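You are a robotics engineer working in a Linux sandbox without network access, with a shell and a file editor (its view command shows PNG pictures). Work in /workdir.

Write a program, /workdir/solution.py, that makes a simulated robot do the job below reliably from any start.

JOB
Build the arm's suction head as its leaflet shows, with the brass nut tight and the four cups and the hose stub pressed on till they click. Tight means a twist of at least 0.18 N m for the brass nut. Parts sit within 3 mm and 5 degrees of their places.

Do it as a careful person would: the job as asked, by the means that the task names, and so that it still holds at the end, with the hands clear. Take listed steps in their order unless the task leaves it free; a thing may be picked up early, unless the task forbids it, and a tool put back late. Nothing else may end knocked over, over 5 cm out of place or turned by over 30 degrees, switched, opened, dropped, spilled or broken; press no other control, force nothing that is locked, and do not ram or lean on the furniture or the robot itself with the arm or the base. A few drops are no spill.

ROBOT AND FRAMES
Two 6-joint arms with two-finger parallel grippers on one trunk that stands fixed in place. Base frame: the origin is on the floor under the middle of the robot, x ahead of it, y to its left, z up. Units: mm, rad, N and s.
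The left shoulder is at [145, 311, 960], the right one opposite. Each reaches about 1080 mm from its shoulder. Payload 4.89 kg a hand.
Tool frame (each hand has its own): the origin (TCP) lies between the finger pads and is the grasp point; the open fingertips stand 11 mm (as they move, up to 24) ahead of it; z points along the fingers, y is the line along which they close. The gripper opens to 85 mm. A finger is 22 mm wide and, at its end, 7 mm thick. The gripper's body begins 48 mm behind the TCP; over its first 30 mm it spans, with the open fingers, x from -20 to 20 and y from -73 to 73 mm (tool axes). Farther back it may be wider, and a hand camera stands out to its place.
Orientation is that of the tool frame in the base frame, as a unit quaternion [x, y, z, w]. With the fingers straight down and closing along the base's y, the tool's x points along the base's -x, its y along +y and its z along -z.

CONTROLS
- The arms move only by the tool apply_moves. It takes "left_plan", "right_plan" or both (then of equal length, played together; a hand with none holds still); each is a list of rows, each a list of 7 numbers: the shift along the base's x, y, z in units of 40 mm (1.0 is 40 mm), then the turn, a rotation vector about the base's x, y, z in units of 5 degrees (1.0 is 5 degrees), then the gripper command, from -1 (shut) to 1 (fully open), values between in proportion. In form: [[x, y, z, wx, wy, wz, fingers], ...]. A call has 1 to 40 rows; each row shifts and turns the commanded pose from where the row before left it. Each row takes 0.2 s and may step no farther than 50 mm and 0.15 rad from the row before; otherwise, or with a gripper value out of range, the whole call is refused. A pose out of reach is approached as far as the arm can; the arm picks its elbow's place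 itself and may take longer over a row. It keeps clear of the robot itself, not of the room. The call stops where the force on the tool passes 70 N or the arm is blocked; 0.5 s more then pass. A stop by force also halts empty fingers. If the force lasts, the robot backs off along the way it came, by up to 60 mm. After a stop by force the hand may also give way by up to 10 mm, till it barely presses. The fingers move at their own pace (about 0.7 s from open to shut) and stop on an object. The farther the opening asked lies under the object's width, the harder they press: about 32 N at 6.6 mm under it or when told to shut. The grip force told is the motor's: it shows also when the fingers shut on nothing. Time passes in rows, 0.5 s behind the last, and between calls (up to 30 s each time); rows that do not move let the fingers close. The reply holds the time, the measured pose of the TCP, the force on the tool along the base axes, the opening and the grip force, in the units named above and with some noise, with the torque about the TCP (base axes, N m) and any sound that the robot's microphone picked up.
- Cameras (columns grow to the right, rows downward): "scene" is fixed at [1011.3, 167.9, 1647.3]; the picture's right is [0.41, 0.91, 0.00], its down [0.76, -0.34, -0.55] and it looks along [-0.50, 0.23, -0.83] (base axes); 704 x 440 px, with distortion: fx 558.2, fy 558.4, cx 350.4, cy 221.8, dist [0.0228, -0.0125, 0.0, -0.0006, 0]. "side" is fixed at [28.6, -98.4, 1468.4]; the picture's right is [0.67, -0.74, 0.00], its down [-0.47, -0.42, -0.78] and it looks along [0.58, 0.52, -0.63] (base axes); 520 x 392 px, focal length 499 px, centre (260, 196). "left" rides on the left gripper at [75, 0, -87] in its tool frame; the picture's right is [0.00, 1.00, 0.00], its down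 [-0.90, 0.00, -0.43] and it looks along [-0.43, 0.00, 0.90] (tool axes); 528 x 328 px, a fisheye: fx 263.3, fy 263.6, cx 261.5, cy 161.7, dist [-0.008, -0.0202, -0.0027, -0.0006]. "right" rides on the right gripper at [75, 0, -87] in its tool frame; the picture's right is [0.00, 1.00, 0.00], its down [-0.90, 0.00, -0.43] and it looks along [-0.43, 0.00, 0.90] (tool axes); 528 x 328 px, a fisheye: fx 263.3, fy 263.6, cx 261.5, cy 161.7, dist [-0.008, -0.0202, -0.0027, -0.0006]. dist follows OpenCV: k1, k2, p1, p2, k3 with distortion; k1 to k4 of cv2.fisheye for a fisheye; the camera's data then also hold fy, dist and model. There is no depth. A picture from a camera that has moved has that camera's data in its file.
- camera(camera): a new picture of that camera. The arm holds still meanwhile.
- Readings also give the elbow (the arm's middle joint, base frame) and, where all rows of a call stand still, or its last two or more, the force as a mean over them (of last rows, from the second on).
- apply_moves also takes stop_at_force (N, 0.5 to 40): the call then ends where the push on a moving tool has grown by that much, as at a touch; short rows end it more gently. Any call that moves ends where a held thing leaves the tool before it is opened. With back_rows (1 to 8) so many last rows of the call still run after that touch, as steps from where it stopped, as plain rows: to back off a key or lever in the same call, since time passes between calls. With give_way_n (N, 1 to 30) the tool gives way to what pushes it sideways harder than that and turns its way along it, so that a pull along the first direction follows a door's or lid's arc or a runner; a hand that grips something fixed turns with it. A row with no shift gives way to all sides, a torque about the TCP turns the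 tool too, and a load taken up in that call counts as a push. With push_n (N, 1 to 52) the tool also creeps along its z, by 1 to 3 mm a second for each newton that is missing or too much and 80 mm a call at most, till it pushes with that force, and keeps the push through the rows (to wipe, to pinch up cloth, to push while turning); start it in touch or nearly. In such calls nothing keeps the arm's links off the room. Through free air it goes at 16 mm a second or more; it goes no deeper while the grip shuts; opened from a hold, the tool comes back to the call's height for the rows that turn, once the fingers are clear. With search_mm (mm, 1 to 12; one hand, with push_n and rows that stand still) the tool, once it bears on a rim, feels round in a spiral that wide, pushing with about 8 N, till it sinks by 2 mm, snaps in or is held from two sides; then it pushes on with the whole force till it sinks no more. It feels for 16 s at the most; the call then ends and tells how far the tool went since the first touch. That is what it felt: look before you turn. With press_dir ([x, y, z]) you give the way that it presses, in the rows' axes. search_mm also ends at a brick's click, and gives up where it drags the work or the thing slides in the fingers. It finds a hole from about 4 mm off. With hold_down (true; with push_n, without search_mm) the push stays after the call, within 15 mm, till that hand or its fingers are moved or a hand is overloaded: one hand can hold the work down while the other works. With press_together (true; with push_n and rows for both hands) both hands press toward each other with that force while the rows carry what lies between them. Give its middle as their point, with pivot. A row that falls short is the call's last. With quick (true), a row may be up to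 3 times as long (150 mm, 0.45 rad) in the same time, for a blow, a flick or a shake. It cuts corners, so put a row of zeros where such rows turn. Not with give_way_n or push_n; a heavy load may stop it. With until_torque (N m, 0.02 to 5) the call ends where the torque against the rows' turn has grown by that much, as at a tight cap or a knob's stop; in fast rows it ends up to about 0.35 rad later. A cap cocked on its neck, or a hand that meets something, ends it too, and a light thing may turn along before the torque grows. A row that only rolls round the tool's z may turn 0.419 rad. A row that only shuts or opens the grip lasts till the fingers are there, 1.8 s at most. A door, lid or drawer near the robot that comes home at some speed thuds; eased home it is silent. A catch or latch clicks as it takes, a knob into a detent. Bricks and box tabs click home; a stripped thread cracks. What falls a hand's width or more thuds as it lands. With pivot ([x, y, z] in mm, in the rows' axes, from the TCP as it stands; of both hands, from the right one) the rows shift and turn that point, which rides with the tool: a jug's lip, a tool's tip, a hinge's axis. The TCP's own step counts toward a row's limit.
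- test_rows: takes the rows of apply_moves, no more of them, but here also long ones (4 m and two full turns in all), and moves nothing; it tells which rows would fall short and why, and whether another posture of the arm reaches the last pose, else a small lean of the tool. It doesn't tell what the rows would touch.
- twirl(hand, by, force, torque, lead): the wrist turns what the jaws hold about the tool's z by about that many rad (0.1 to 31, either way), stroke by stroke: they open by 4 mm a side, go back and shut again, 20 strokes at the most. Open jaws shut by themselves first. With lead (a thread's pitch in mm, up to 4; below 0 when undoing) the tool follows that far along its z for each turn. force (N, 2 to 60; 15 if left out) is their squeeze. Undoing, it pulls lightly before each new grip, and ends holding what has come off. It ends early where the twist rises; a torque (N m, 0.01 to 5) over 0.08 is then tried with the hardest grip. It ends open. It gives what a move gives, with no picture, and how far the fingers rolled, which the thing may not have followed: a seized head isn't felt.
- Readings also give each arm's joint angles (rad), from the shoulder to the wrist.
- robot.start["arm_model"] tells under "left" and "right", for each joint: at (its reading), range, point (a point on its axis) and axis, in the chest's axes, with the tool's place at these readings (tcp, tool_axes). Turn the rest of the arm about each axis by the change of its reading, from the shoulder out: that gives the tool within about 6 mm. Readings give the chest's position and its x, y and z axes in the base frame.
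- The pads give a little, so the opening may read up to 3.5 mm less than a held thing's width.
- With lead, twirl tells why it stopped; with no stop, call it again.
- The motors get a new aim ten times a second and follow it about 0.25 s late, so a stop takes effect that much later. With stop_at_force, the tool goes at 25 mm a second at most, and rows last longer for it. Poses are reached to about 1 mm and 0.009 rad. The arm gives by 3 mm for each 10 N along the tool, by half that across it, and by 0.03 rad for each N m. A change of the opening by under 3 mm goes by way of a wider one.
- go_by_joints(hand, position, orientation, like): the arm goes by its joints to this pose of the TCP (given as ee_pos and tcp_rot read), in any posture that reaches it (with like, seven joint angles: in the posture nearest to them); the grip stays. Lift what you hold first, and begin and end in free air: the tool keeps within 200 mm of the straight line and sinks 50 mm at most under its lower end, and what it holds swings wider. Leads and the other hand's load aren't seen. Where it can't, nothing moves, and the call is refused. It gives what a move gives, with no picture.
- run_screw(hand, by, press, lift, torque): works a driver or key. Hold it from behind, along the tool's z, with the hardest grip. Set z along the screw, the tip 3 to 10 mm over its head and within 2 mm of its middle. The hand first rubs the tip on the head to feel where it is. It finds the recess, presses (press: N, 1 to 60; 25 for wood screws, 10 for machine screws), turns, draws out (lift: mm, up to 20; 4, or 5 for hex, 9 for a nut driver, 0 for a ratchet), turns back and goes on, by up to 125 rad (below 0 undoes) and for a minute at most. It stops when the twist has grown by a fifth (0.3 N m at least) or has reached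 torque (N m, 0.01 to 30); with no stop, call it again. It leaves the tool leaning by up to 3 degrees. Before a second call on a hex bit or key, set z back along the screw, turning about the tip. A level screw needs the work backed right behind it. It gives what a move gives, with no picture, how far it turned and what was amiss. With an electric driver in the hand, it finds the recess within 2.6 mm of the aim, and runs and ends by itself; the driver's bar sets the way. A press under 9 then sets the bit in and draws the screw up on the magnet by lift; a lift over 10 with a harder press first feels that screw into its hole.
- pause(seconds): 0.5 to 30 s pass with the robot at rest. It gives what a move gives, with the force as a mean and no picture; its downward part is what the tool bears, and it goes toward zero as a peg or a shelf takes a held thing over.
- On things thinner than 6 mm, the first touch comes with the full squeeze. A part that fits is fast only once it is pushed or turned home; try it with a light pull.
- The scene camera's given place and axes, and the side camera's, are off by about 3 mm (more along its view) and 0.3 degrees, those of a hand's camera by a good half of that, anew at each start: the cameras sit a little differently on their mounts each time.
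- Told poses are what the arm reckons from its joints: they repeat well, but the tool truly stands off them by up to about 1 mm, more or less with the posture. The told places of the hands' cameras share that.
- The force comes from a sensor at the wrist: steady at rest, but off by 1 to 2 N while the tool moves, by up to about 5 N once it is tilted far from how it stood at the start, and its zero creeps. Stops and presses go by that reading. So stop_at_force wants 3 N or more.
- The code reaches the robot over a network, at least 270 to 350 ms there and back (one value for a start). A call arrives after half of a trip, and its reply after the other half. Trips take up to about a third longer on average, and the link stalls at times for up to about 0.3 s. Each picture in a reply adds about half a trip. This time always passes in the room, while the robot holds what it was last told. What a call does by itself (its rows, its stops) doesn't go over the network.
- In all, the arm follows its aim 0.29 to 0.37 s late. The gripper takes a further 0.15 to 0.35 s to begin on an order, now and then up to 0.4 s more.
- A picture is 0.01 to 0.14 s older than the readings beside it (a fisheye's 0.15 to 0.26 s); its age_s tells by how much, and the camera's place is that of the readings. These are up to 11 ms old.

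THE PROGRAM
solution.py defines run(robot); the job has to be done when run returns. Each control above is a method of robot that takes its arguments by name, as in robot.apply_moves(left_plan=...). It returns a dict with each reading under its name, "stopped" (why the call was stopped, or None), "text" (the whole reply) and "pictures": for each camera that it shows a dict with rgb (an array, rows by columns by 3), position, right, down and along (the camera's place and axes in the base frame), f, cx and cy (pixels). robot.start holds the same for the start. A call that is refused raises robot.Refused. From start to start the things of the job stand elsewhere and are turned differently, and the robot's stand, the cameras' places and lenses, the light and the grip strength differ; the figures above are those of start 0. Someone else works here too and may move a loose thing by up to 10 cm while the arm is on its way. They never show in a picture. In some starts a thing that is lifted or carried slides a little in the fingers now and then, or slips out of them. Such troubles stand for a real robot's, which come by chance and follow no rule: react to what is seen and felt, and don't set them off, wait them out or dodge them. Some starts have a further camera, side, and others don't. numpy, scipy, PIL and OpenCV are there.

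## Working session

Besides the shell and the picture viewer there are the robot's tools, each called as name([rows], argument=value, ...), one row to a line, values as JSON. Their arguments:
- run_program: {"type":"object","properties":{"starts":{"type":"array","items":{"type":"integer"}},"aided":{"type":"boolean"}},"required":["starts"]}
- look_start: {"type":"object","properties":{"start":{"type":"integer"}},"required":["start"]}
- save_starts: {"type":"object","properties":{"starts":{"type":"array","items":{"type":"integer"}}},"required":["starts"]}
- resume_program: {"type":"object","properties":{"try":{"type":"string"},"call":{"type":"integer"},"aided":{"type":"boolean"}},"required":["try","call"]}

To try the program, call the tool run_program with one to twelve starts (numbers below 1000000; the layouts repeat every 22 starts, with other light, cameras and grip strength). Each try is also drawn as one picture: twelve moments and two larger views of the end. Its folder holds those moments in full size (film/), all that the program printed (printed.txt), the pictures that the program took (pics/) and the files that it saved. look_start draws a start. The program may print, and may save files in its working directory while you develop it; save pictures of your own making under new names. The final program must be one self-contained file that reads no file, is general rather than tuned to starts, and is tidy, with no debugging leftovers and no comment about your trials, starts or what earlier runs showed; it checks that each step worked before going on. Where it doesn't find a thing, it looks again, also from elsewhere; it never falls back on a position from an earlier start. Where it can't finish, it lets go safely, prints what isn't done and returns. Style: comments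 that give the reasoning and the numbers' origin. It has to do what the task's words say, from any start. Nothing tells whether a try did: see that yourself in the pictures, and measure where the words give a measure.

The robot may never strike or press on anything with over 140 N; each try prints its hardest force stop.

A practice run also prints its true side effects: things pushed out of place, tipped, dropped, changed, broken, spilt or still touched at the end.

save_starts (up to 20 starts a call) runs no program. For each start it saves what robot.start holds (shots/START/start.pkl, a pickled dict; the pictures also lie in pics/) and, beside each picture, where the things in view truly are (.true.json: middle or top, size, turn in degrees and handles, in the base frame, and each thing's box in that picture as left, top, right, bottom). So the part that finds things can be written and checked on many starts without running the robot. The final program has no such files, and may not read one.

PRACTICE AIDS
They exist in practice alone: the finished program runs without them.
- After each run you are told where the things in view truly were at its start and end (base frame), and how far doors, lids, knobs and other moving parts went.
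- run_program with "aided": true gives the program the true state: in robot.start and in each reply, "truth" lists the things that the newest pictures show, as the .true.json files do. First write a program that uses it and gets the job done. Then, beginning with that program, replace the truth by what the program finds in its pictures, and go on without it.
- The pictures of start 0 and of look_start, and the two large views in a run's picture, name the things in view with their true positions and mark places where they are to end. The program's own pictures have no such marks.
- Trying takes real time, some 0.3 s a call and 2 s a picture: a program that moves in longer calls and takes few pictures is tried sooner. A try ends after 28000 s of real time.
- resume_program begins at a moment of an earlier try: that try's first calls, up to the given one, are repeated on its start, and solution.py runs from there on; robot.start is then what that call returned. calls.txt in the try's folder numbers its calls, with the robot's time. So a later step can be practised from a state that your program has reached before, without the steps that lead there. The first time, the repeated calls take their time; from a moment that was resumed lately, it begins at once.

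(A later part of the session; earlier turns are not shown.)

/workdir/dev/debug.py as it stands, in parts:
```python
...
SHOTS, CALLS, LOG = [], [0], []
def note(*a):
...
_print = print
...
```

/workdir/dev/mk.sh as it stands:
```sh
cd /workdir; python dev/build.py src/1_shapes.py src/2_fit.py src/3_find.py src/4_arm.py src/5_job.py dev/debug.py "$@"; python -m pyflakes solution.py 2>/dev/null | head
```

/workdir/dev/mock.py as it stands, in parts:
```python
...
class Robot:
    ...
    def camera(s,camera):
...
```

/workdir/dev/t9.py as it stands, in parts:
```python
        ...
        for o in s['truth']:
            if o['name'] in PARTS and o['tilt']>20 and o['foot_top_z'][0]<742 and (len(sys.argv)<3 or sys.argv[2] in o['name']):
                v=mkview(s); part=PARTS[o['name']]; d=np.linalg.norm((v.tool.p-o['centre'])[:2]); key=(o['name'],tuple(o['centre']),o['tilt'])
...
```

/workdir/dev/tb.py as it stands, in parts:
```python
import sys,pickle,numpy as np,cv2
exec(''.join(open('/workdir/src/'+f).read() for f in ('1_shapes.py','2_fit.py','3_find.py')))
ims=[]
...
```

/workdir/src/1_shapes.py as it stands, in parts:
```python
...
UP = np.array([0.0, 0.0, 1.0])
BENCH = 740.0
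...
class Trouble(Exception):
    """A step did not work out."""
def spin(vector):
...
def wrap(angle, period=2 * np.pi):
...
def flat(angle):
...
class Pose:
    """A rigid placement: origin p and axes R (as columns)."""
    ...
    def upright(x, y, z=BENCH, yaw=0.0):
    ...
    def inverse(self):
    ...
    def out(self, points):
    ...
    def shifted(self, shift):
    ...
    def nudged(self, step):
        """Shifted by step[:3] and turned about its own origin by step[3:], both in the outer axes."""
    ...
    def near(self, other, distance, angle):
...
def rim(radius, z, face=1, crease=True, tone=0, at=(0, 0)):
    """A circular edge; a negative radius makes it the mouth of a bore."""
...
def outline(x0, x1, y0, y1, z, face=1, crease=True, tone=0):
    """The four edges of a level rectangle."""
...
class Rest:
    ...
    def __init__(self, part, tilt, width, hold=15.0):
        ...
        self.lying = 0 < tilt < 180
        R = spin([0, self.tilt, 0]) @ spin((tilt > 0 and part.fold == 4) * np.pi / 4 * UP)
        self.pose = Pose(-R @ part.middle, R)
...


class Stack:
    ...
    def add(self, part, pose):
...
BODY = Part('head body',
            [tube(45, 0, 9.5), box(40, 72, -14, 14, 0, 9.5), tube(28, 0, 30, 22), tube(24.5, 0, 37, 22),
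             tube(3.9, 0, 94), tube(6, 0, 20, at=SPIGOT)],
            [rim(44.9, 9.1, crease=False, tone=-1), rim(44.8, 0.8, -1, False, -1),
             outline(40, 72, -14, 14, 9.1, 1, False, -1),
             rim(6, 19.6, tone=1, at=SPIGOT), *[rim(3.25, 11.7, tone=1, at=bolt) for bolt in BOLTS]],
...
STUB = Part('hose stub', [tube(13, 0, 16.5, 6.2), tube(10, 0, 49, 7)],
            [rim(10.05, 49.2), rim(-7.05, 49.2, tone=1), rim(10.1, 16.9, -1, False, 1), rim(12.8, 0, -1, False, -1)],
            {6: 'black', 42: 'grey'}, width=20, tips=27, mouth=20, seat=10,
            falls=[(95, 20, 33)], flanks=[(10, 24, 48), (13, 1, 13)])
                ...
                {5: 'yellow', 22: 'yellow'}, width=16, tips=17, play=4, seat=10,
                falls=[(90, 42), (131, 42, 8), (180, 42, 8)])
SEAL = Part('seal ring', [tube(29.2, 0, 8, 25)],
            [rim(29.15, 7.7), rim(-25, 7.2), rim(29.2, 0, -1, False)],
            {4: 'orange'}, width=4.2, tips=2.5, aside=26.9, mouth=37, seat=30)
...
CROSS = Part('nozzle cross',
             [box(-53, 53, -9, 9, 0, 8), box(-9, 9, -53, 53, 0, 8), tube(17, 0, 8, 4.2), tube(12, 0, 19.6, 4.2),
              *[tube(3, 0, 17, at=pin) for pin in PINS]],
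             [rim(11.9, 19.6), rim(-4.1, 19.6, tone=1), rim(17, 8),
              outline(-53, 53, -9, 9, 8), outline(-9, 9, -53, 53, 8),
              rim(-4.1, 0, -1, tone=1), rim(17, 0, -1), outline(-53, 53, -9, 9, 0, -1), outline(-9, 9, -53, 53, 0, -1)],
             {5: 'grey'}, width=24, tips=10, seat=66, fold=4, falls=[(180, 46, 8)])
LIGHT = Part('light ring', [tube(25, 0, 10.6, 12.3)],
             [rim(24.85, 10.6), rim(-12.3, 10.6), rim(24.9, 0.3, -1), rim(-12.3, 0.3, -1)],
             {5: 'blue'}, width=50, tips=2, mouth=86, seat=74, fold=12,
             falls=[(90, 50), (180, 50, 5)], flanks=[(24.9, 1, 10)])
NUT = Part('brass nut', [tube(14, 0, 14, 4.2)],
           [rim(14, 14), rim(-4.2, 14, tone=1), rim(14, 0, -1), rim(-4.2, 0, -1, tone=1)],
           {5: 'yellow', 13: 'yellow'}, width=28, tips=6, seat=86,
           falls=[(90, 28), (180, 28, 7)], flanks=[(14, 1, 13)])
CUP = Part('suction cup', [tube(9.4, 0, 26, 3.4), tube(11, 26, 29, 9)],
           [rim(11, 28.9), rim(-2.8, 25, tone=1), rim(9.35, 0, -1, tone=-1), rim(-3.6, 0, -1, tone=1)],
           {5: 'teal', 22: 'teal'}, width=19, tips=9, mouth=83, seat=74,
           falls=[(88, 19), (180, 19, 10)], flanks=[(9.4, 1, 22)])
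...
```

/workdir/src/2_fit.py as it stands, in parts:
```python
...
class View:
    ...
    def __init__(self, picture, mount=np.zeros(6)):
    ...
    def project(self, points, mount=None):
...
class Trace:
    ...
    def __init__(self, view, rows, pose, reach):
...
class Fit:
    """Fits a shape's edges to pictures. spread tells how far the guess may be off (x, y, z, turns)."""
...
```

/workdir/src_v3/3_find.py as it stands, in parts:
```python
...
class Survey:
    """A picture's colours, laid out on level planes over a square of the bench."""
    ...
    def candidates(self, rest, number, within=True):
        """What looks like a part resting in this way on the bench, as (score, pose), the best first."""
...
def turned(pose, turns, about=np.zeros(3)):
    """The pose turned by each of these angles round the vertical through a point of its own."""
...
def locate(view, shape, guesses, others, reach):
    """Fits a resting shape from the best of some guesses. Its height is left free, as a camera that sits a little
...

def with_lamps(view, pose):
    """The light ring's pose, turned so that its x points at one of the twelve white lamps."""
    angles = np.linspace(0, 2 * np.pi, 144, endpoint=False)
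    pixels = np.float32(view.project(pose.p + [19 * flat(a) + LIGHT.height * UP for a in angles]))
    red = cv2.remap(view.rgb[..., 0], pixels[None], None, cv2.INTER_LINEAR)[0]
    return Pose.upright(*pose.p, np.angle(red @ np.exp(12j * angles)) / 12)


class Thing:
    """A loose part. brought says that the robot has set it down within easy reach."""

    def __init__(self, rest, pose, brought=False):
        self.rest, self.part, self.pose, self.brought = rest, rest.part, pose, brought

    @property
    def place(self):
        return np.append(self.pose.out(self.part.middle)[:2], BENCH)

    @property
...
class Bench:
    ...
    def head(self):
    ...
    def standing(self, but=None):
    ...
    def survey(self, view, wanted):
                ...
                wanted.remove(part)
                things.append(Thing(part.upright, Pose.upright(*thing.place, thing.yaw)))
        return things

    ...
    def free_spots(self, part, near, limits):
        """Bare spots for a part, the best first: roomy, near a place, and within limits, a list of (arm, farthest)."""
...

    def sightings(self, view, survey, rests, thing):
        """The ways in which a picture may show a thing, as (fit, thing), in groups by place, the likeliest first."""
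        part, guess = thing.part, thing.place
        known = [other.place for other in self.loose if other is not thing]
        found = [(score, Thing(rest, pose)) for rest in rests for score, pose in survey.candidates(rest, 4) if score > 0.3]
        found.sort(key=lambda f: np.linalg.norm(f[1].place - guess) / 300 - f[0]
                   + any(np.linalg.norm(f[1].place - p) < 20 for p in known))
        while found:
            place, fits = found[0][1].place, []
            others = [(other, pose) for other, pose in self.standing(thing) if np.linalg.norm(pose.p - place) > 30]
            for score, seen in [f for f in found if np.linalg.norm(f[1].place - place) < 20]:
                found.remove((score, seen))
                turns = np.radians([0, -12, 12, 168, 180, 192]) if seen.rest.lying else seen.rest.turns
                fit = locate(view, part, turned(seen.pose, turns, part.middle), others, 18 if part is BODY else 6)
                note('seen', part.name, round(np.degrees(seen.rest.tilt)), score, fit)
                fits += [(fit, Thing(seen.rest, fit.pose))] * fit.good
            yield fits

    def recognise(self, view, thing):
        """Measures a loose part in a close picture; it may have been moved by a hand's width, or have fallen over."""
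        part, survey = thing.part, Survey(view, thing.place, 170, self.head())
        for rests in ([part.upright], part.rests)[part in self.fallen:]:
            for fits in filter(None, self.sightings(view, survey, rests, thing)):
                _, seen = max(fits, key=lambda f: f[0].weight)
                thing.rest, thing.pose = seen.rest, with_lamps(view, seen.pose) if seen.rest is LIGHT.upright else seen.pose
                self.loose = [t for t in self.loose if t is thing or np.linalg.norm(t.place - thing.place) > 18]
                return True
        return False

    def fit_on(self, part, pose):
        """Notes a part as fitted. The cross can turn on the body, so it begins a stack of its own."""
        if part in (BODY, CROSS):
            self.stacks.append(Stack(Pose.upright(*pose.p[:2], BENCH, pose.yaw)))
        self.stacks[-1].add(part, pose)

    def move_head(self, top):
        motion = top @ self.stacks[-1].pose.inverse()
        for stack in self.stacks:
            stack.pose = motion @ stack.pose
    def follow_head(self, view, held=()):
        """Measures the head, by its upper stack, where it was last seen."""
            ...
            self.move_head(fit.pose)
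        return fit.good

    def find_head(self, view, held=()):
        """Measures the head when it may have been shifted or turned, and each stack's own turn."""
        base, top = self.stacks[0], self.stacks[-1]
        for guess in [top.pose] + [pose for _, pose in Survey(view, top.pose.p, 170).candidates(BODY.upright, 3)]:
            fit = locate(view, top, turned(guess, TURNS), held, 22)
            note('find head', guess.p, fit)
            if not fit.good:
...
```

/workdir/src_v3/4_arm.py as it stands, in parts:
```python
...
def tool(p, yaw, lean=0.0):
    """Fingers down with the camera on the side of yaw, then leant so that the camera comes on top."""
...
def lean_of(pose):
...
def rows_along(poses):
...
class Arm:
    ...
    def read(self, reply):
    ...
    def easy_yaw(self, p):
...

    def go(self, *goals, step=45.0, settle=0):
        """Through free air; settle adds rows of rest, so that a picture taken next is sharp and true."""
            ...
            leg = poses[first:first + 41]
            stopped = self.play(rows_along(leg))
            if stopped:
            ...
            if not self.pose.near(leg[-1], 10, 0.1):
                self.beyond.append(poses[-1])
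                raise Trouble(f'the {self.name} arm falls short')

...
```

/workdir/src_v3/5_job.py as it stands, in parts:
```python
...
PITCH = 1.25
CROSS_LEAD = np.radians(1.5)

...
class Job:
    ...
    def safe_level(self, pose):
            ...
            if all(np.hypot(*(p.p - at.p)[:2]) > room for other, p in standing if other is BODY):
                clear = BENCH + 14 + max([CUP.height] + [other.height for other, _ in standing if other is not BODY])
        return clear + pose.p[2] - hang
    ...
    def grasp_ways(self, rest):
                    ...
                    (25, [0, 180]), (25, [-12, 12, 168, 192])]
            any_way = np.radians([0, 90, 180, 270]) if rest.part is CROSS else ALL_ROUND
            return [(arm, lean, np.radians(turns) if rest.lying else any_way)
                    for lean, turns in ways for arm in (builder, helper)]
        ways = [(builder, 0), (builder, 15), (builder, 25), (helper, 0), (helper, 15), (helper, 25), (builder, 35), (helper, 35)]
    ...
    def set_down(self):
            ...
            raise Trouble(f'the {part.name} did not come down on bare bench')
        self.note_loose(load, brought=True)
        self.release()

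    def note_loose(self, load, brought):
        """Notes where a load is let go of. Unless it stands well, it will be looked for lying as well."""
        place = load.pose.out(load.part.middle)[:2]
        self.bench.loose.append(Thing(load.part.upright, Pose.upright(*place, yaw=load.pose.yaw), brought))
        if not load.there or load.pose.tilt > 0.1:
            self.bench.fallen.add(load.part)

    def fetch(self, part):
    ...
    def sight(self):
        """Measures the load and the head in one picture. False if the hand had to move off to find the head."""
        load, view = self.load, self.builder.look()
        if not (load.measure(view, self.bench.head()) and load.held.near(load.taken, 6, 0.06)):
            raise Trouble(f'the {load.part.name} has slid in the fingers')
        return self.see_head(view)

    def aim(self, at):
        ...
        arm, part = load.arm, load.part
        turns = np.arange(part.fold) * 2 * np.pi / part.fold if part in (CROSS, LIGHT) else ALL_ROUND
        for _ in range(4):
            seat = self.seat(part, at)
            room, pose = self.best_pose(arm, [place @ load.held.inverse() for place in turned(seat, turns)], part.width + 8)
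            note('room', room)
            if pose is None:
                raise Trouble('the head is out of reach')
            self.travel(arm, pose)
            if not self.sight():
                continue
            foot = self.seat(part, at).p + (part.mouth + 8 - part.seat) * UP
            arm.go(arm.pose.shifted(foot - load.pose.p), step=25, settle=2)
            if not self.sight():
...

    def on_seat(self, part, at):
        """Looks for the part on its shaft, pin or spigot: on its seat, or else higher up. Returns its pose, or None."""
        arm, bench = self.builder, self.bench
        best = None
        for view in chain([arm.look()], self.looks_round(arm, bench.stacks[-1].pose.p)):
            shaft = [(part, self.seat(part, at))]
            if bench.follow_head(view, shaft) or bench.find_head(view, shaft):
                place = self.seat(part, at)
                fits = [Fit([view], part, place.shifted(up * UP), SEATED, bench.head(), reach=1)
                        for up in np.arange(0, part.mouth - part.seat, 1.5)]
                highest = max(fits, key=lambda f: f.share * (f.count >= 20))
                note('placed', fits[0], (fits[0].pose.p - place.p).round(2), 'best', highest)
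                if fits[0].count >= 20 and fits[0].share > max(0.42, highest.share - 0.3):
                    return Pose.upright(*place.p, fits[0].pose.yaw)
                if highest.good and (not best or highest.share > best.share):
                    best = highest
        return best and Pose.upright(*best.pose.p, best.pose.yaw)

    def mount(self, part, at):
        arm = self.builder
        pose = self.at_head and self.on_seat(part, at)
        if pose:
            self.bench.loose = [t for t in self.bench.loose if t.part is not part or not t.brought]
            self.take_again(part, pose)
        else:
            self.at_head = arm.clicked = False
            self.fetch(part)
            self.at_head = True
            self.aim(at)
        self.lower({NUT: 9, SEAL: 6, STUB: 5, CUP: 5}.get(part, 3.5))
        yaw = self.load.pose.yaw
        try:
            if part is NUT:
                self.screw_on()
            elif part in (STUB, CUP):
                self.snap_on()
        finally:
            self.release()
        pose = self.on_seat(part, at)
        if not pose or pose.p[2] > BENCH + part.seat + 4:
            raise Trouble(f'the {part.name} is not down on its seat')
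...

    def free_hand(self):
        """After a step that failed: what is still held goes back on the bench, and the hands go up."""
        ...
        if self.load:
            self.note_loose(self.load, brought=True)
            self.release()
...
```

```bash
cd /workdir; cat > dev/sub.py <<'E'
def sub(path, old, new, n=1):
    s=open(path).read(); assert s.count(old)==n, (path, old, s.count(old)); open(path,'w').write(s.replace(old,new))
S,F,B,A,J=['/workdir/src/'+n for n in ('1_shapes.py','2_fit.py','3_find.py','4_arm.py','5_job.py')]
E
python - <<'E'
exec(open('/workdir/dev/sub.py').read())
sub(S,""",
              rim(-4.1, 0, -1, tone=1), rim(17, 0, -1), outline(-53, 53, -9, 9, 0, -1), outline(-9, 9, -53, 53, 0, -1)]""","]")
sub(S,"fold=4, falls=[(180, 46, 8)])","fold=4)")
sub(S,"falls=[(90, 42), (131, 42, 8), (180, 42, 8)]","falls=[(90, 42), (131, 42, 8)]")
sub(S,"R = spin([0, self.tilt, 0]) @ spin((tilt > 0 and part.fold == 4) * np.pi / 4 * UP)","R = spin([0, self.tilt, 0])")
sub(J,"""            any_way = np.radians([0, 90, 180, 270]) if rest.part is CROSS else ALL_ROUND
            return [(arm, lean, np.radians(turns) if rest.lying else any_way)
""","""            return [(arm, lean, np.radians(turns) if rest.lying else ALL_ROUND)
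""")
sub(B,'''def with_lamps(view, pose):
    """The light ring's pose, turned so that its x points at one of the twelve white lamps."""
    angles = np.linspace(0, 2 * np.pi, 144, endpoint=False)
    pixels = np.float32(view.project(pose.p + [19 * flat(a) + LIGHT.height * UP for a in angles]))
    red = cv2.remap(view.rgb[..., 0], pixels[None], None, cv2.INTER_LINEAR)[0]
    return Pose.upright(*pose.p, np.angle(red @ np.exp(12j * angles)) / 12)
''','''def lamps(view, foot):
    """For a light ring with its lower face here: the bearing of one of the twelve white lamps, and how plain they are."""
    angles = np.linspace(0, 2 * np.pi, 144, endpoint=False)
    pixels = np.float32(view.project(foot + [19 * flat(a) + LIGHT.height * UP for a in angles]))
    red = cv2.remap(view.rgb[..., 0], pixels[None], None, cv2.INTER_LINEAR)[0]
    wave = red @ np.exp(12j * angles) / red.sum()
    return np.angle(wave) / 12, abs(wave)
''')
sub(B,'''    def __init__(self, rest, pose, brought=False):
        self.rest, self.part, self.pose, self.brought = rest, rest.part, pose, brought
''','''    def __init__(self, rest, pose, brought=False):
        self.rest, self.part, self.pose, self.brought = rest, rest.part, pose, brought

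    @staticmethod
    def at(rest, place, yaw, brought=False):
        return Thing(rest, Pose.upright(*place[:2], BENCH, yaw) @ rest.pose, brought)
''')
sub(B,"things.append(Thing(part.upright, Pose.upright(*thing.place, thing.yaw)))","things.append(Thing.at(part.upright, thing.place, thing.yaw))")
s=open(B).read(); a=s.index('    def sightings('); b=s.index('    def fit_on(')
s=s[:a]+'''    def sightings(self, view, survey, rests, thing):
        """The ways in which a picture may show a thing, as (fit, thing), in groups by place, the likeliest first."""
        part, guess = thing.part, thing.place
        known = [other.place for other in self.loose if other is not thing]
        found = [(score, Thing(rest, pose)) for rest in rests for score, pose in survey.candidates(rest, 4) if score > 0.3]
        found += [(0.8, thing)] * (thing.rest in rests[1:])
        found.sort(key=lambda f: np.linalg.norm(f[1].place - guess) / 300 - f[0]
                   + any(np.linalg.norm(f[1].place - p) < 20 for p in known))
        while found:
            place, fits = found[0][1].place, []
            others = [(other, pose) for other, pose in self.standing(thing) if np.linalg.norm(pose.p - place) > 30]
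            for score, seen in [f for f in found if np.linalg.norm(f[1].place - place) < 20]:
                found.remove((score, seen))
                for turns in np.radians([[0, -12, 12], [168, 180, 192]]) if seen.rest.lying else [seen.rest.turns]:
                    fit = locate(view, part, turned(seen.pose, turns, part.middle), others, 18 if part is BODY else 6)
                    note('seen', part.name, round(np.degrees(seen.rest.tilt)), score, fit)
                    if fit.good and (fit.share > 0.6 or not seen.rest.tilt):
                        fits.append((fit, Thing(seen.rest, fit.pose)))
            yield fits

    def recognise(self, view, thing):
        """Measures a loose part in a close picture; it may have been moved by a hand's width, or have fallen over."""
        part, survey = thing.part, Survey(view, thing.place, 170, self.head())
        for rests in ([part.upright], part.rests)[part in self.fallen:]:
            fits = next(filter(None, self.sightings(view, survey, rests, thing)), [])
            fit, seen = max(fits, key=lambda f: f[0].weight * (1 + 0.1 * (f[1].pose.R[:, 2] @ thing.pose.R[:, 2] > 0.7)),
                            default=(None, None))
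            if fit and (fit.share > 0.7 or len(rests) == len(part.rests)):
                if part is LIGHT and not seen.rest.lying:
                    bearing, plainness = lamps(view, seen.place)
                    note('lamps', plainness)
                    seen = Thing.at(LIGHT.rests[0 if plainness > 0.09 else -1], seen.place, bearing)
                thing.rest, thing.pose = seen.rest, seen.pose
                self.loose = [t for t in self.loose if t is thing or np.linalg.norm(t.place - thing.place) > 18]
                return True
        return False

'''+s[b:]
open(B,'w').write(s)
# arm
sub(A,"def go(self, *goals, step=45.0, settle=0):","def go(self, *goals, step=45.0, settle=0, **options):")
sub(A,"stopped = self.play(rows_along(leg))","stopped = self.play(rows_along(leg), **options)")
sub(A,"self.beyond.append(poses[-1])","self.beyond += poses[-1:] * bool(np.linalg.norm(self.force) < 12)")
# job
sub(J,"max([CUP.height] + [other.height for other, _ in standing if other is not BODY])","max([CUP.height] + [t.part.height for t in self.bench.loose if t.part is not BODY])")
sub(J,"arm.go(arm.pose.shifted(foot - load.pose.p), step=25, settle=2)","arm.go(arm.pose.shifted(foot - load.pose.p), step=12, settle=2, stop_at_force=8)")
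sub(J,'''        """Notes where a load is let go of. Unless it stands well, it will be looked for lying as well."""
        place = load.pose.out(load.part.middle)[:2]
        self.bench.loose.append(Thing(load.part.upright, Pose.upright(*place, yaw=load.pose.yaw), brought))
        if not load.there or load.pose.tilt > 0.1:
            self.bench.fallen.add(load.part)
''','''        """Notes where and how a load is let go of. Unless it stands well, it will be looked for in all its rests."""
        part, pose = load.part, load.pose
        rest = min(part.rests, key=lambda r: abs(r.tilt - pose.tilt)) if load.there else part.upright
        yaw = np.arctan2(pose.R[1, 2], pose.R[0, 2]) if rest.lying else pose.yaw
        self.bench.loose.append(Thing.at(rest, pose.out(part.middle), yaw, brought=True))
        if not load.there or pose.tilt > 0.1:
            self.bench.fallen.add(part)
''')
sub(J,"def note_loose(self, load, brought):","def note_loose(self, load):")
sub(J,"self.note_loose(load, brought=True)","self.note_loose(load)")
sub(J,"self.note_loose(self.load, brought=True)","self.note_loose(self.load)")
sub(J,'''            seat = self.seat(part, at)
            shift = (seat.p - load.pose.p) * [1, 1, 0]
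            turn = wrap(seat.yaw - load.pose.yaw, 2 * np.pi / part.fold) if part in (CROSS, LIGHT) else 0
            note('shift', shift.round(2), 'turn', np.degrees(turn), 'tilt', np.degrees(load.pose.tilt))
            if np.linalg.norm(shift) < 4 and load.pose.tilt < 0.05:
                return arm.go(load.pose.nudged([*shift, 0, 0, turn]) @ load.held.inverse())
        raise Trouble(f'the {part.name} could not be lined up')
''','''            shift = (self.seat(part, at).p - load.pose.p) * [1, 1, 0]
            note('shift', shift.round(2), 'turn', np.degrees(self.skew(part, load.pose)), 'tilt', np.degrees(load.pose.tilt))
            if np.linalg.norm(shift) < 4 and load.pose.tilt < 0.05:
                return self.line_up(shift)
        raise Trouble(f'the {part.name} could not be lined up')

    def skew(self, part, pose):
        """The turn still wanting: the cross has an arm over the lug, the light ring a lamp over each arm."""
        return wrap(self.seat(part, (0, 0)).yaw - pose.yaw, 2 * np.pi / part.fold) if part.fold else 0

    def line_up(self, shift):
        load = self.load
        load.arm.go(load.pose.nudged([*shift, 0, 0, self.skew(load.part, load.pose)]) @ load.held.inverse())
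''')
s=open(J).read(); a=s.index('    def on_seat('); b=s.index('    def free_hand(')
s=s[:a]+'''    def on_seat(self, part, at):
        """Looks for the part on its shaft, pin or spigot: on its seat, or else higher up. Returns its pose, or None."""
        arm, bench = self.builder, self.bench
        found, best = None, 0
        for view in chain([arm.look()], self.looks_round(arm, bench.stacks[-1].pose.p)):
            shaft = [(part, self.seat(part, at))]
            if bench.follow_head(view, shaft) or bench.find_head(view, shaft):
                place = self.seat(part, at)
                starts = turned(place, part.upright.turns)
                place = max((Fit([view], part, start, SEATED, bench.head(), 1) for start in starts), key=lambda f: f.weight)
                note('placed', place)
        return found

    def mount(self, part, at):
        arm = self.builder
        pose = self.at_head and self.on_seat(part, at)
        if pose:
            self.bench.loose = [t for t in self.bench.loose if t.part is not part or not t.brought]
            self.take_again(part, pose)
            self.line_up(1.5 * UP * bool(part.fold))
        else:
            self.at_head = arm.clicked = False
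            self.fetch(part)
            self.at_head = True
            self.aim(at)
        self.lower({NUT: 9, SEAL: 6, STUB: 5, CUP: 5}.get(part, 3.5))
        if part in (STUB, CUP):
            self.snap_on()
        if part is NUT and not self.threaded and self.gap() < 3:
            self.load.turn_over()
            raise Trouble('the brass nut slides past the thread, so it is upside down')
        try:
            if part is NUT:
                self.screw_on()
        finally:
            self.release()
        pose = self.on_seat(part, at)
        if not pose or pose.p[2] > BENCH + part.seat + 4 or abs(self.skew(part, pose)) > 0.06:
            raise Trouble(f'the {part.name} does not sit right')
        self.bench.fit_on(part, Pose.upright(*self.seat(part, at).p, pose.yaw))
        self.at_head = False

'''+s[b:]
open('/tmp/new_job.py','w').write(s)
E
grep -n "def on_seat" -A18 src/5_job.py | head -5
```

```text
506:    def on_seat(self, part, at):
507-        """Looks for the part on its shaft, pin or spigot: on its seat, or else higher up. Returns its pose, or None."""
508-        arm, bench = self.builder, self.bench
509-        best = None
510-        for view in chain([arm.look()], self.looks_round(arm, bench.stacks[-1].pose.p)):
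```

```bash
cd /workdir; python - <<'E'
exec(open('/workdir/dev/sub.py').read())
sub(J,"if part in (CROSS, LIGHT) else ALL_ROUND","if part.fold else ALL_ROUND")
sub(J,"CROSS_LEAD = np.radians(1.5)","CROSS_LEAD = np.radians(1.0)")
s=open(J).read(); a=s.index('    def on_seat('); b=s.index('    def free_hand(')
s=s[:a]+'''    def on_seat(self, part, at):
        """Looks for the part on its shaft, pin or spigot: on its seat, or else higher up. Returns its pose, or None."""
        arm, bench = self.builder, self.bench
        found, surest = None, 0

        def best(guesses):
            return max((Fit([view], part, guess, SEATED, bench.head(), 1) for guess in guesses),
                       key=lambda f: f.share * (f.count >= 20))

        def pose_of(fit):
            return Pose.upright(*fit.pose.p, lamps(view, fit.pose.p)[0] if part is LIGHT else fit.pose.yaw)

        for view in chain([arm.look()], self.looks_round(arm, bench.stacks[-1].pose.p)):
            shaft = [(part, self.seat(part, at))]
            if bench.follow_head(view, shaft) or bench.find_head(view, shaft):
                seated = best(turned(self.seat(part, at), part.upright.turns))
                higher = best(seated.pose.shifted(up * UP) for up in np.arange(1.5, part.mouth - part.seat, 1.5))
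                note('placed', seated, (seated.pose.p - self.seat(part, at).p).round(2), 'higher', higher)
                if seated.count >= 20 and seated.share > max(0.42, higher.share - 0.3):
                    return pose_of(seated)
                if higher.good and higher.share > surest:
                    found, surest = pose_of(higher), higher.share
        return found

    def mount(self, part, at):
        arm = self.builder
        begun = self.at_head and self.on_seat(part, at)
        if begun:
            self.bench.loose = [t for t in self.bench.loose if t.part is not part or not t.brought]
            self.take_again(part, begun)
            self.line_up(1.5 * bool(part.fold) * UP)
        else:
            self.at_head = arm.clicked = False
            self.fetch(part)
            self.at_head = True
            self.aim(at)
        self.lower({NUT: 9, SEAL: 6, STUB: 5, CUP: 5}.get(part, 3.5))
        if part in (STUB, CUP):
            self.snap_on()
        if part is NUT and not begun and self.gap() < 3:
            self.load.check_unmoved(arm.look(), self.bench.head())
            self.load.held = self.load.taken = self.load.held @ NUT.rests[-1].pose
            raise Trouble('the brass nut slides past the thread, so it is upside down')
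        try:
            if part is NUT:
                self.screw_on()
        finally:
            self.release()
        pose = self.on_seat(part, at)
        if not pose or pose.p[2] > BENCH + part.seat + 4 or abs(self.skew(part, pose)) > 0.06:
            raise Trouble(f'the {part.name} does not sit right')
        self.bench.fit_on(part, Pose.upright(*self.seat(part, at).p, pose.yaw))
        self.at_head = False

'''+s[b:]
open(J,'w').write(s)
sub(J,'''        load, view = self.load, self.builder.look()
        if not (load.measure(view, self.bench.head()) and load.held.near(load.taken, 6, 0.06)):
            raise Trouble(f'the {load.part.name} has slid in the fingers')
        return self.see_head(view)
''','''        view = self.builder.look()
        self.load.check_unmoved(view, self.bench.head())
        return self.see_head(view)
''')
sub(J,'''        return fit.good


class Job:''','''        return fit.good

    def check_unmoved(self, view, others):
        if not (self.measure(view, others) and self.held.near(self.taken, 6, 0.06)):
            raise Trouble(f'the {self.part.name} has slid in the fingers')


class Job:''')
E
cat > dev/chaos.py <<'E'

# practice only: lets each part fall once, to exercise the recovery
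RNG = np.random.default_rng(0); DROPPED = {}
def _truth(job, part):
    job.robot.camera(camera='scene'); T = SHOTS[-1]['truth']
    return [(o['centre'], o['tilt']) for o in T if o['name'] == part.name and o['centre'][2] < 775]
_fetch = Job.fetch
def fetch(self, part):
    _fetch(self, part)
    key = (part, len(self.bench.head()))
    if key in DROPPED or RNG.random() > CHANCE.get(part, 1):
        DROPPED[key] = 1
        return
    DROPPED[key] = 1
    arm, load = self.builder, self.load
    spots = self.bench.free_spots(part, load.pose.p, [(arm, 760)])
    p = spots[RNG.integers(min(4, len(spots)))] if spots else load.pose.p
    lean = np.radians(RNG.uniform(10, 30 if part in (CROSS, BODY) else 62)) + lean_of(arm.pose) * 0.4
    yaw = arm.easy_yaw(p) + RNG.uniform(-1.2, 1.2)
    self.travel(arm, tool(p + 60 * UP, yaw, lean))
    arm.grip(load.width + 14); note('DROPPED', part.name, load.pose.p.round(), 'lean', np.degrees(lean)); arm.grip(0)
    t = _truth(self, part); note('TRUTH', t); _print('  drop', part.name[-8:], [(round(np.linalg.norm((c - load.pose.p)[:2])), tilt) for c, tilt in t if np.linalg.norm((c - load.pose.p)[:2]) < 400][:4 if part is CUP else 1])
    load.check()
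Job.fetch = fetch
CHANCE = {CROSS: 0.3, SEAL: 0.5, CUP: 0.6}
_get_ready = Job.get_ready
def get_ready(self):
    global RNG
    RNG = np.random.default_rng(int(abs(sum(self.robot.start['left_ee_pos'])) * 10) + SEED); _get_ready(self)
Job.get_ready = get_ready
SEED = 0
def print(*a):
    note('PRINT', *a); _print(str(a[0]).replace('Trying again', '  again')[:110])
E
sh dev/mk.sh; sed -n 1,80p dev/mock.py
```

```text
import sys,pickle,json,time,numpy as np,cv2
sys.path.insert(0,'/workdir/dev')
from truth import truth
exec(open('/workdir/solution.py').read())
PART=dict(body=BODY,imp=IMPELLER,fil=FILTER,seal=SEAL,cover=COVER,cross=CROSS,light=LIGHT,nut=NUT,cup=CUP,stub=STUB)
class FakeFit:
    def __init__(s,views,shape,guess,*a,**k): s.pose=guess; s.mount=np.zeros(6); s.share=1; s.count=100; s.good=True; s.weight=1
    def __repr__(s): return ''
Fit=FakeFit
Snapshot.matches=lambda s,v:True
class Robot:
    class Refused(Exception): pass
    def __init__(s,n):
        s.start=pickle.load(open(f'/workdir/shots/{n}/start.pkl','rb')); s.t=0
        s.pose={a:Pose(s.start[a+'_ee_pos'],Rotation.from_quat(s.start[a+'_tcp_rot']).as_matrix()) for a in('left','right')}
        s.w={'left':85,'right':85}; T=truth(n)
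        s.things=[Thing(PART[k].upright,Pose.upright(*p,yaw=np.radians(y))) for k,p,y in T if k!='leaf']
        L=[t for t in T if t[0]=='leaf']; s.leaf=None; s.minroom=(999,); s.slack=999; s.roll=0; s.turned=0; s.target=None
        if L:
            P=Pose.upright(*L[0][1],yaw=np.radians(L[0][2])); g=np.mgrid[-210:211:10,0:298:10].reshape(2,-1).T
            s.leaf=P.out(np.c_[g[:,0],-96.5+g[:,1]*np.cos(1.1),g[:,1]*np.sin(1.1)])
    def apply_moves(s,**k):
        a='left' if 'left_plan' in k else 'right'; job=JOB[0]; arm=job.builder if job.builder.name==a else job.helper; stopped=None;text=''
        assert 1<=len(k[a+'_plan'])<=40
        for r in k[a+'_plan']:
            r=np.array(r); assert np.linalg.norm(r[:3])*40<=50 and abs(r[6])<=1
            assert np.linalg.norm(r[3:6])*np.radians(5)<=(0.419 if not r[:3].any() else 0.15)
            s.pose[a]=s.pose[a].nudged(np.r_[r[:3]*40,r[3:6]*np.radians(5)]); s.t+=0.2
            h,roll,slack,wr=arm.posture(s.pose[a]); s.slack=min(s.slack,slack); s.roll=max(s.roll,abs(roll))
            if s.leaf is not None:
                d=min(hand_shape(s.w[a],CAMERA_CASE).distance(s.pose[a].into(s.leaf)).min(),np.linalg.norm(s.leaf[:,None]-wr,axis=2).min()-62)
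                s.minroom=min(s.minroom,(round(d),CALLS[0]+1))
            if 'until_torque' in k:
                s.turned+=abs(r[5])*np.radians(5)
                if s.turned>38: stopped='torque'; break
        s.w[a]=(r[6]+1)*42.5
        if s.w[a]==0: s.w[a]=s.target.part.width
        if 'stop_at_force' in k and job.load:
            gap=job.load.pose.p[2]+s.pose[a].p[2]-arm.pose.p[2]-BENCH
            rest=0 if gap<0 else job.load.part.seat+6.5*(job.load.part is NUT)
            s.pose[a]=s.pose[a].shifted((rest-gap)*UP); stopped='force'; text='snap'
            if rest==0: s.target.pose=Pose.upright(*job.load.pose.p[:2],yaw=job.load.pose.yaw); s.moved.append((s.target.part,s.target.pose))
        s.t+=0.9
        return {'t':s.t,'stopped':stopped,'text':text,a+'_ee_pos':s.pose[a].p.round(1).tolist(),a+'_tcp_rot':Rotation.from_matrix(s.pose[a].R).as_quat(),a+'_width':s.w[a],a+'_contact_force':[0,0,0],a+'_ft_torque':[0,0,0],a+'_finger_force':30,a+'_joint angles':[roll*arm.side]}
    def camera(s,camera):
        s.t+=0.4
        if camera=='scene': return {'pictures':{'scene':s.start['pictures']['scene']}}
        c=s.pose[camera]@CAMERA
        return {'pictures':{camera:dict(s.start['pictures'][camera],position=c.p,right=c.R[:,0],down=c.R[:,1],along=c.R[:,2])}}
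def recognise(self,view,thing):
    t=min((t for t in R.things if t.part is thing.part),key=lambda t:np.linalg.norm(t.pose.p-thing.pose.p))
    if np.linalg.norm(t.pose.p-thing.pose.p)>100: note('NOT THERE'); return False
    thing.pose=t.pose; R.target=t; return True
Bench.recognise=recognise
ims=[]
for n in eval(sys.argv[1]):
    R=Robot(n); R.moved=[]; JOB.clear(); LOG.clear(); CALLS[0]=0; t0=time.time()
    try: _run(Spy(R))
    except Exception: traceback.print_exc()
    open(f'/tmp/mock{n}.txt','w').write('\n'.join(LOG))
    plans=[l.split() for l in LOG if l.startswith('    plan')]
    odd=[' '.join(p[1:]).replace('distance','d') for p in plans if p[-6]!=JOB[0].builder.name or (float(p[-5])>0 and p[1]!='seal') or float(p[-3])<4]
    _print(n,JOB[0].builder.name,f't={R.t:.0f} cpu={time.time()-t0:.0f} leaf',R.minroom,'slack',round(R.slack),'roll',round(R.roll,2),'relays',len(R.moved),'NOT',sum('NOT THERE' in l for l in LOG),[l for l in LOG if l.startswith('    room') and float(l.split()[1])<0 or 'set down' in l and float(l.split()[-1])<4])
    if '-v' in sys.argv: _print('     ',*odd,sep=' | ')
    b=JOB[0].bench; im=np.zeros((700,700,3),np.uint8); im[b.margin>0]=(150,190,220)
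    for p in b.clutter: cv2.circle(im,tuple(int(x) for x in ((p[:2]-b.grid[0,0])/2)[::-1]),2,(0,0,int(min(255,p[2]-BENCH))),-1)
    X=lambda p:tuple(int(x) for x in ((p[:2]-b.grid[0,0])/2)[::-1])
    if R.leaf is not None:
        for p in R.leaf[R.leaf[:,2]<745]: cv2.circle(im,X(p),2,(255,255,0),-1)
    for k,p,y in truth(n):
        if k!='leaf': cv2.circle(im,X(p),int(PART[k].radius/2),(0,120,0),1)
    for part,pose in R.moved: cv2.circle(im,X(pose.p),int(part.radius/2),(255,0,0),2)
    im=im[100:620,80:600].copy(); cv2.putText(im,str(n),(5,25),0,0.9,(255,255,255),2); ims.append(im)
while len(ims)%4: ims.append(ims[0]*0)
cv2.imwrite('/workdir/dev/a.png',np.vstack([np.hstack(ims[i:i+4]) for i in range(0,len(ims),4)]))
```

```bash
cd /workdir; python dev/mock.py "[0,5,13]" 2>&1 | cut -c1-200; sed -i "s/o\['foot_top_z'\]\[0\]<742 and (len/o['foot_top_z'][0]<742 and (len/" dev/t9.py; N=2 python dev/t9.py "029_*,030_start1,030_start13,030_start3" 2>&1 | cut -c1-200
```

```text
Trying again: the left arm was force.
Trying again: the left arm was force.
Trying again: the left arm was force.
Trying again: the left arm was force.
Trying again: the left arm was force.
Giving up: the left arm was force. Not done: hose stub, impeller, seal ring, pleated filter, filter cover, nozzle cross, light ring, brass nut, suction cup, suction cup, suction cup, suction cup.
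0 left t=191 cpu=6 leaf (32, 21) slack 116 roll 2.04 relays 6 NOT 0 []
Trying again: the left arm was force.
Trying again: the left arm was force.
Trying again: the left arm was force.
Trying again: the left arm was force.
Trying again: the left arm was force.
Giving up: the left arm was force. Not done: hose stub, impeller, seal ring, pleated filter, filter cover, nozzle cross, light ring, brass nut, suction cup, suction cup, suction cup, suction cup.
5 left t=247 cpu=7 leaf (74, 35) slack 9 roll 2.76 relays 8 NOT 0 []
Trying again: the left arm was force.
Trying again: the left arm was force.
Trying again: the left arm was force.
Trying again: the left arm was force.
Trying again: the left arm was force.
Giving up: the left arm was force. Not done: hose stub, impeller, seal ring, pleated filter, filter cover, nozzle cross, light ring, brass nut, suction cup, suction cup, suction cup, suction cup.
13 left t=227 cpu=7 leaf (139, 2) slack 9 roll 2.62 relays 8 NOT 0 []
9_start0 13 e stub 96 -> False 95:0.53,0.58/89 95:0.53,0.54/67 0:0.35,0.44/70 95:0.45,0.41/155 95:0.45,0.28/92 0.8s
9_start0 14 e stub 96 -> (95, [2.0, 0.0, 0.0], 95) 95:0.57,0.95/107 95:0.57,0.62/91 0.5s
9_start1 17 on cup 88 -> (88, [0.0, -1.0, 1.0], -89) 88:0.93,0.95/63 88:0.93,0.76/80 0:0.85,0.37/59 180:0.84,0.32/53 0.4s
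9_start1 18 on cup 88 -> (88, [1.0, -1.0, 1.0], -89) 88:0.92,0.60/88 88:0.92,0.78/68 0:0.88,0.51/59 180:0.87,0.40/53 0.4s
9_start2 16  cover 90 -> (90, [0.0, -1.0, -0.0], -90) 90:1.00,0.98/97 90:1.00,0.97/97 180:0.73,0.22/147 0:0.72,0.25/88 0.5s
9_start2 17  cover 90 -> (90, [1.0, 0.0, -0.0], -90) 90:1.00,0.55/210 90:1.00,0.79/154 180:0.78,0.26/146 0:0.77,0.35/88 0.5s
9_start3 29 filter 90 -> (90, [-1.0, -2.0, 0.0], 90) 90:1.00,0.76/92 90:1.00,0.71/92 0:0.79,0.44/91 0.4s
9_start3 30 filter 90 -> (90, [-1.0, 2.0, 0.0], -90) 90:1.00,0.71/65 90:1.00,0.66/137 0:0.87,0.41/90 0.4s
0_start1 96 on cup 180 -> (180, [-0.0, -2.0, 0.0], -66) 0:0.80,0.48/67 180:0.80,0.69/61 88:0.66,0.45/88 88:0.66,0.40/98 0.4s
0_start1 97 on cup 180 -> (180, [-0.0, -2.0, 0.0], -66) 0:0.81,0.38/68 180:0.80,0.60/63 88:0.68,0.38/80 88:0.68,0.31/98 0.4s
0_start13 74 ss nut 180 -> (0, [-0.0, 1.0, 0.0], 167) 180:0.98,0.76/72 0:0.97,0.78/72 90:0.86,0.46/70 90:0.86,0.31/112 0.4s
0_start3 18 e stub 96 -> (95, [0.0, -2.0, 0.0], -97) 95:0.62,0.91/89 95:0.62,0.32/155 0:0.60,0.31/104 0.5s
0_start3 19 e stub 96 -> False 95:0.43,0.31/156 95:0.43,0.31/91 95:0.37,0.29/119 95:0.37,0.32/73 95:0.36,0.29/156 0.8s
0_start3 31 e stub 96 -> (95, [-1.0, -1.0, 0.0], -95) 95:0.38,0.77/156 95:0.38,0.49/92 0.5s
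0_start3 32 e stub 96 -> (95, [-1.0, -1.0, 0.0], -95) 95:0.58,0.81/155 95:0.58,0.51/90 0.5s
```

```bash
cd /workdir; sed -i "s/if 'stop_at_force' in k and job.load:/if k.get('stop_at_force',8)!=8 and job.load:/" dev/mock.py; python dev/mock.py "[0,5,13]" 2>&1 | cut -c1-200; sh dev/mk.sh dev/chaos.py
```

```text
The suction head is built.
0 left t=372 cpu=6 leaf (32, 21) slack 116 roll 2.95 relays 0 NOT 0 ['    room -4.29']
Trying again: the light ring does not sit right.
The suction head is built.
5 left t=492 cpu=8 leaf (18, 280) slack 9 roll 2.95 relays 5 NOT 0 ['    room -4.4']
The suction head is built.
13 left t=514 cpu=8 leaf (17, 283) slack 9 roll 2.95 relays 7 NOT 0 ['    room -4.36']
```

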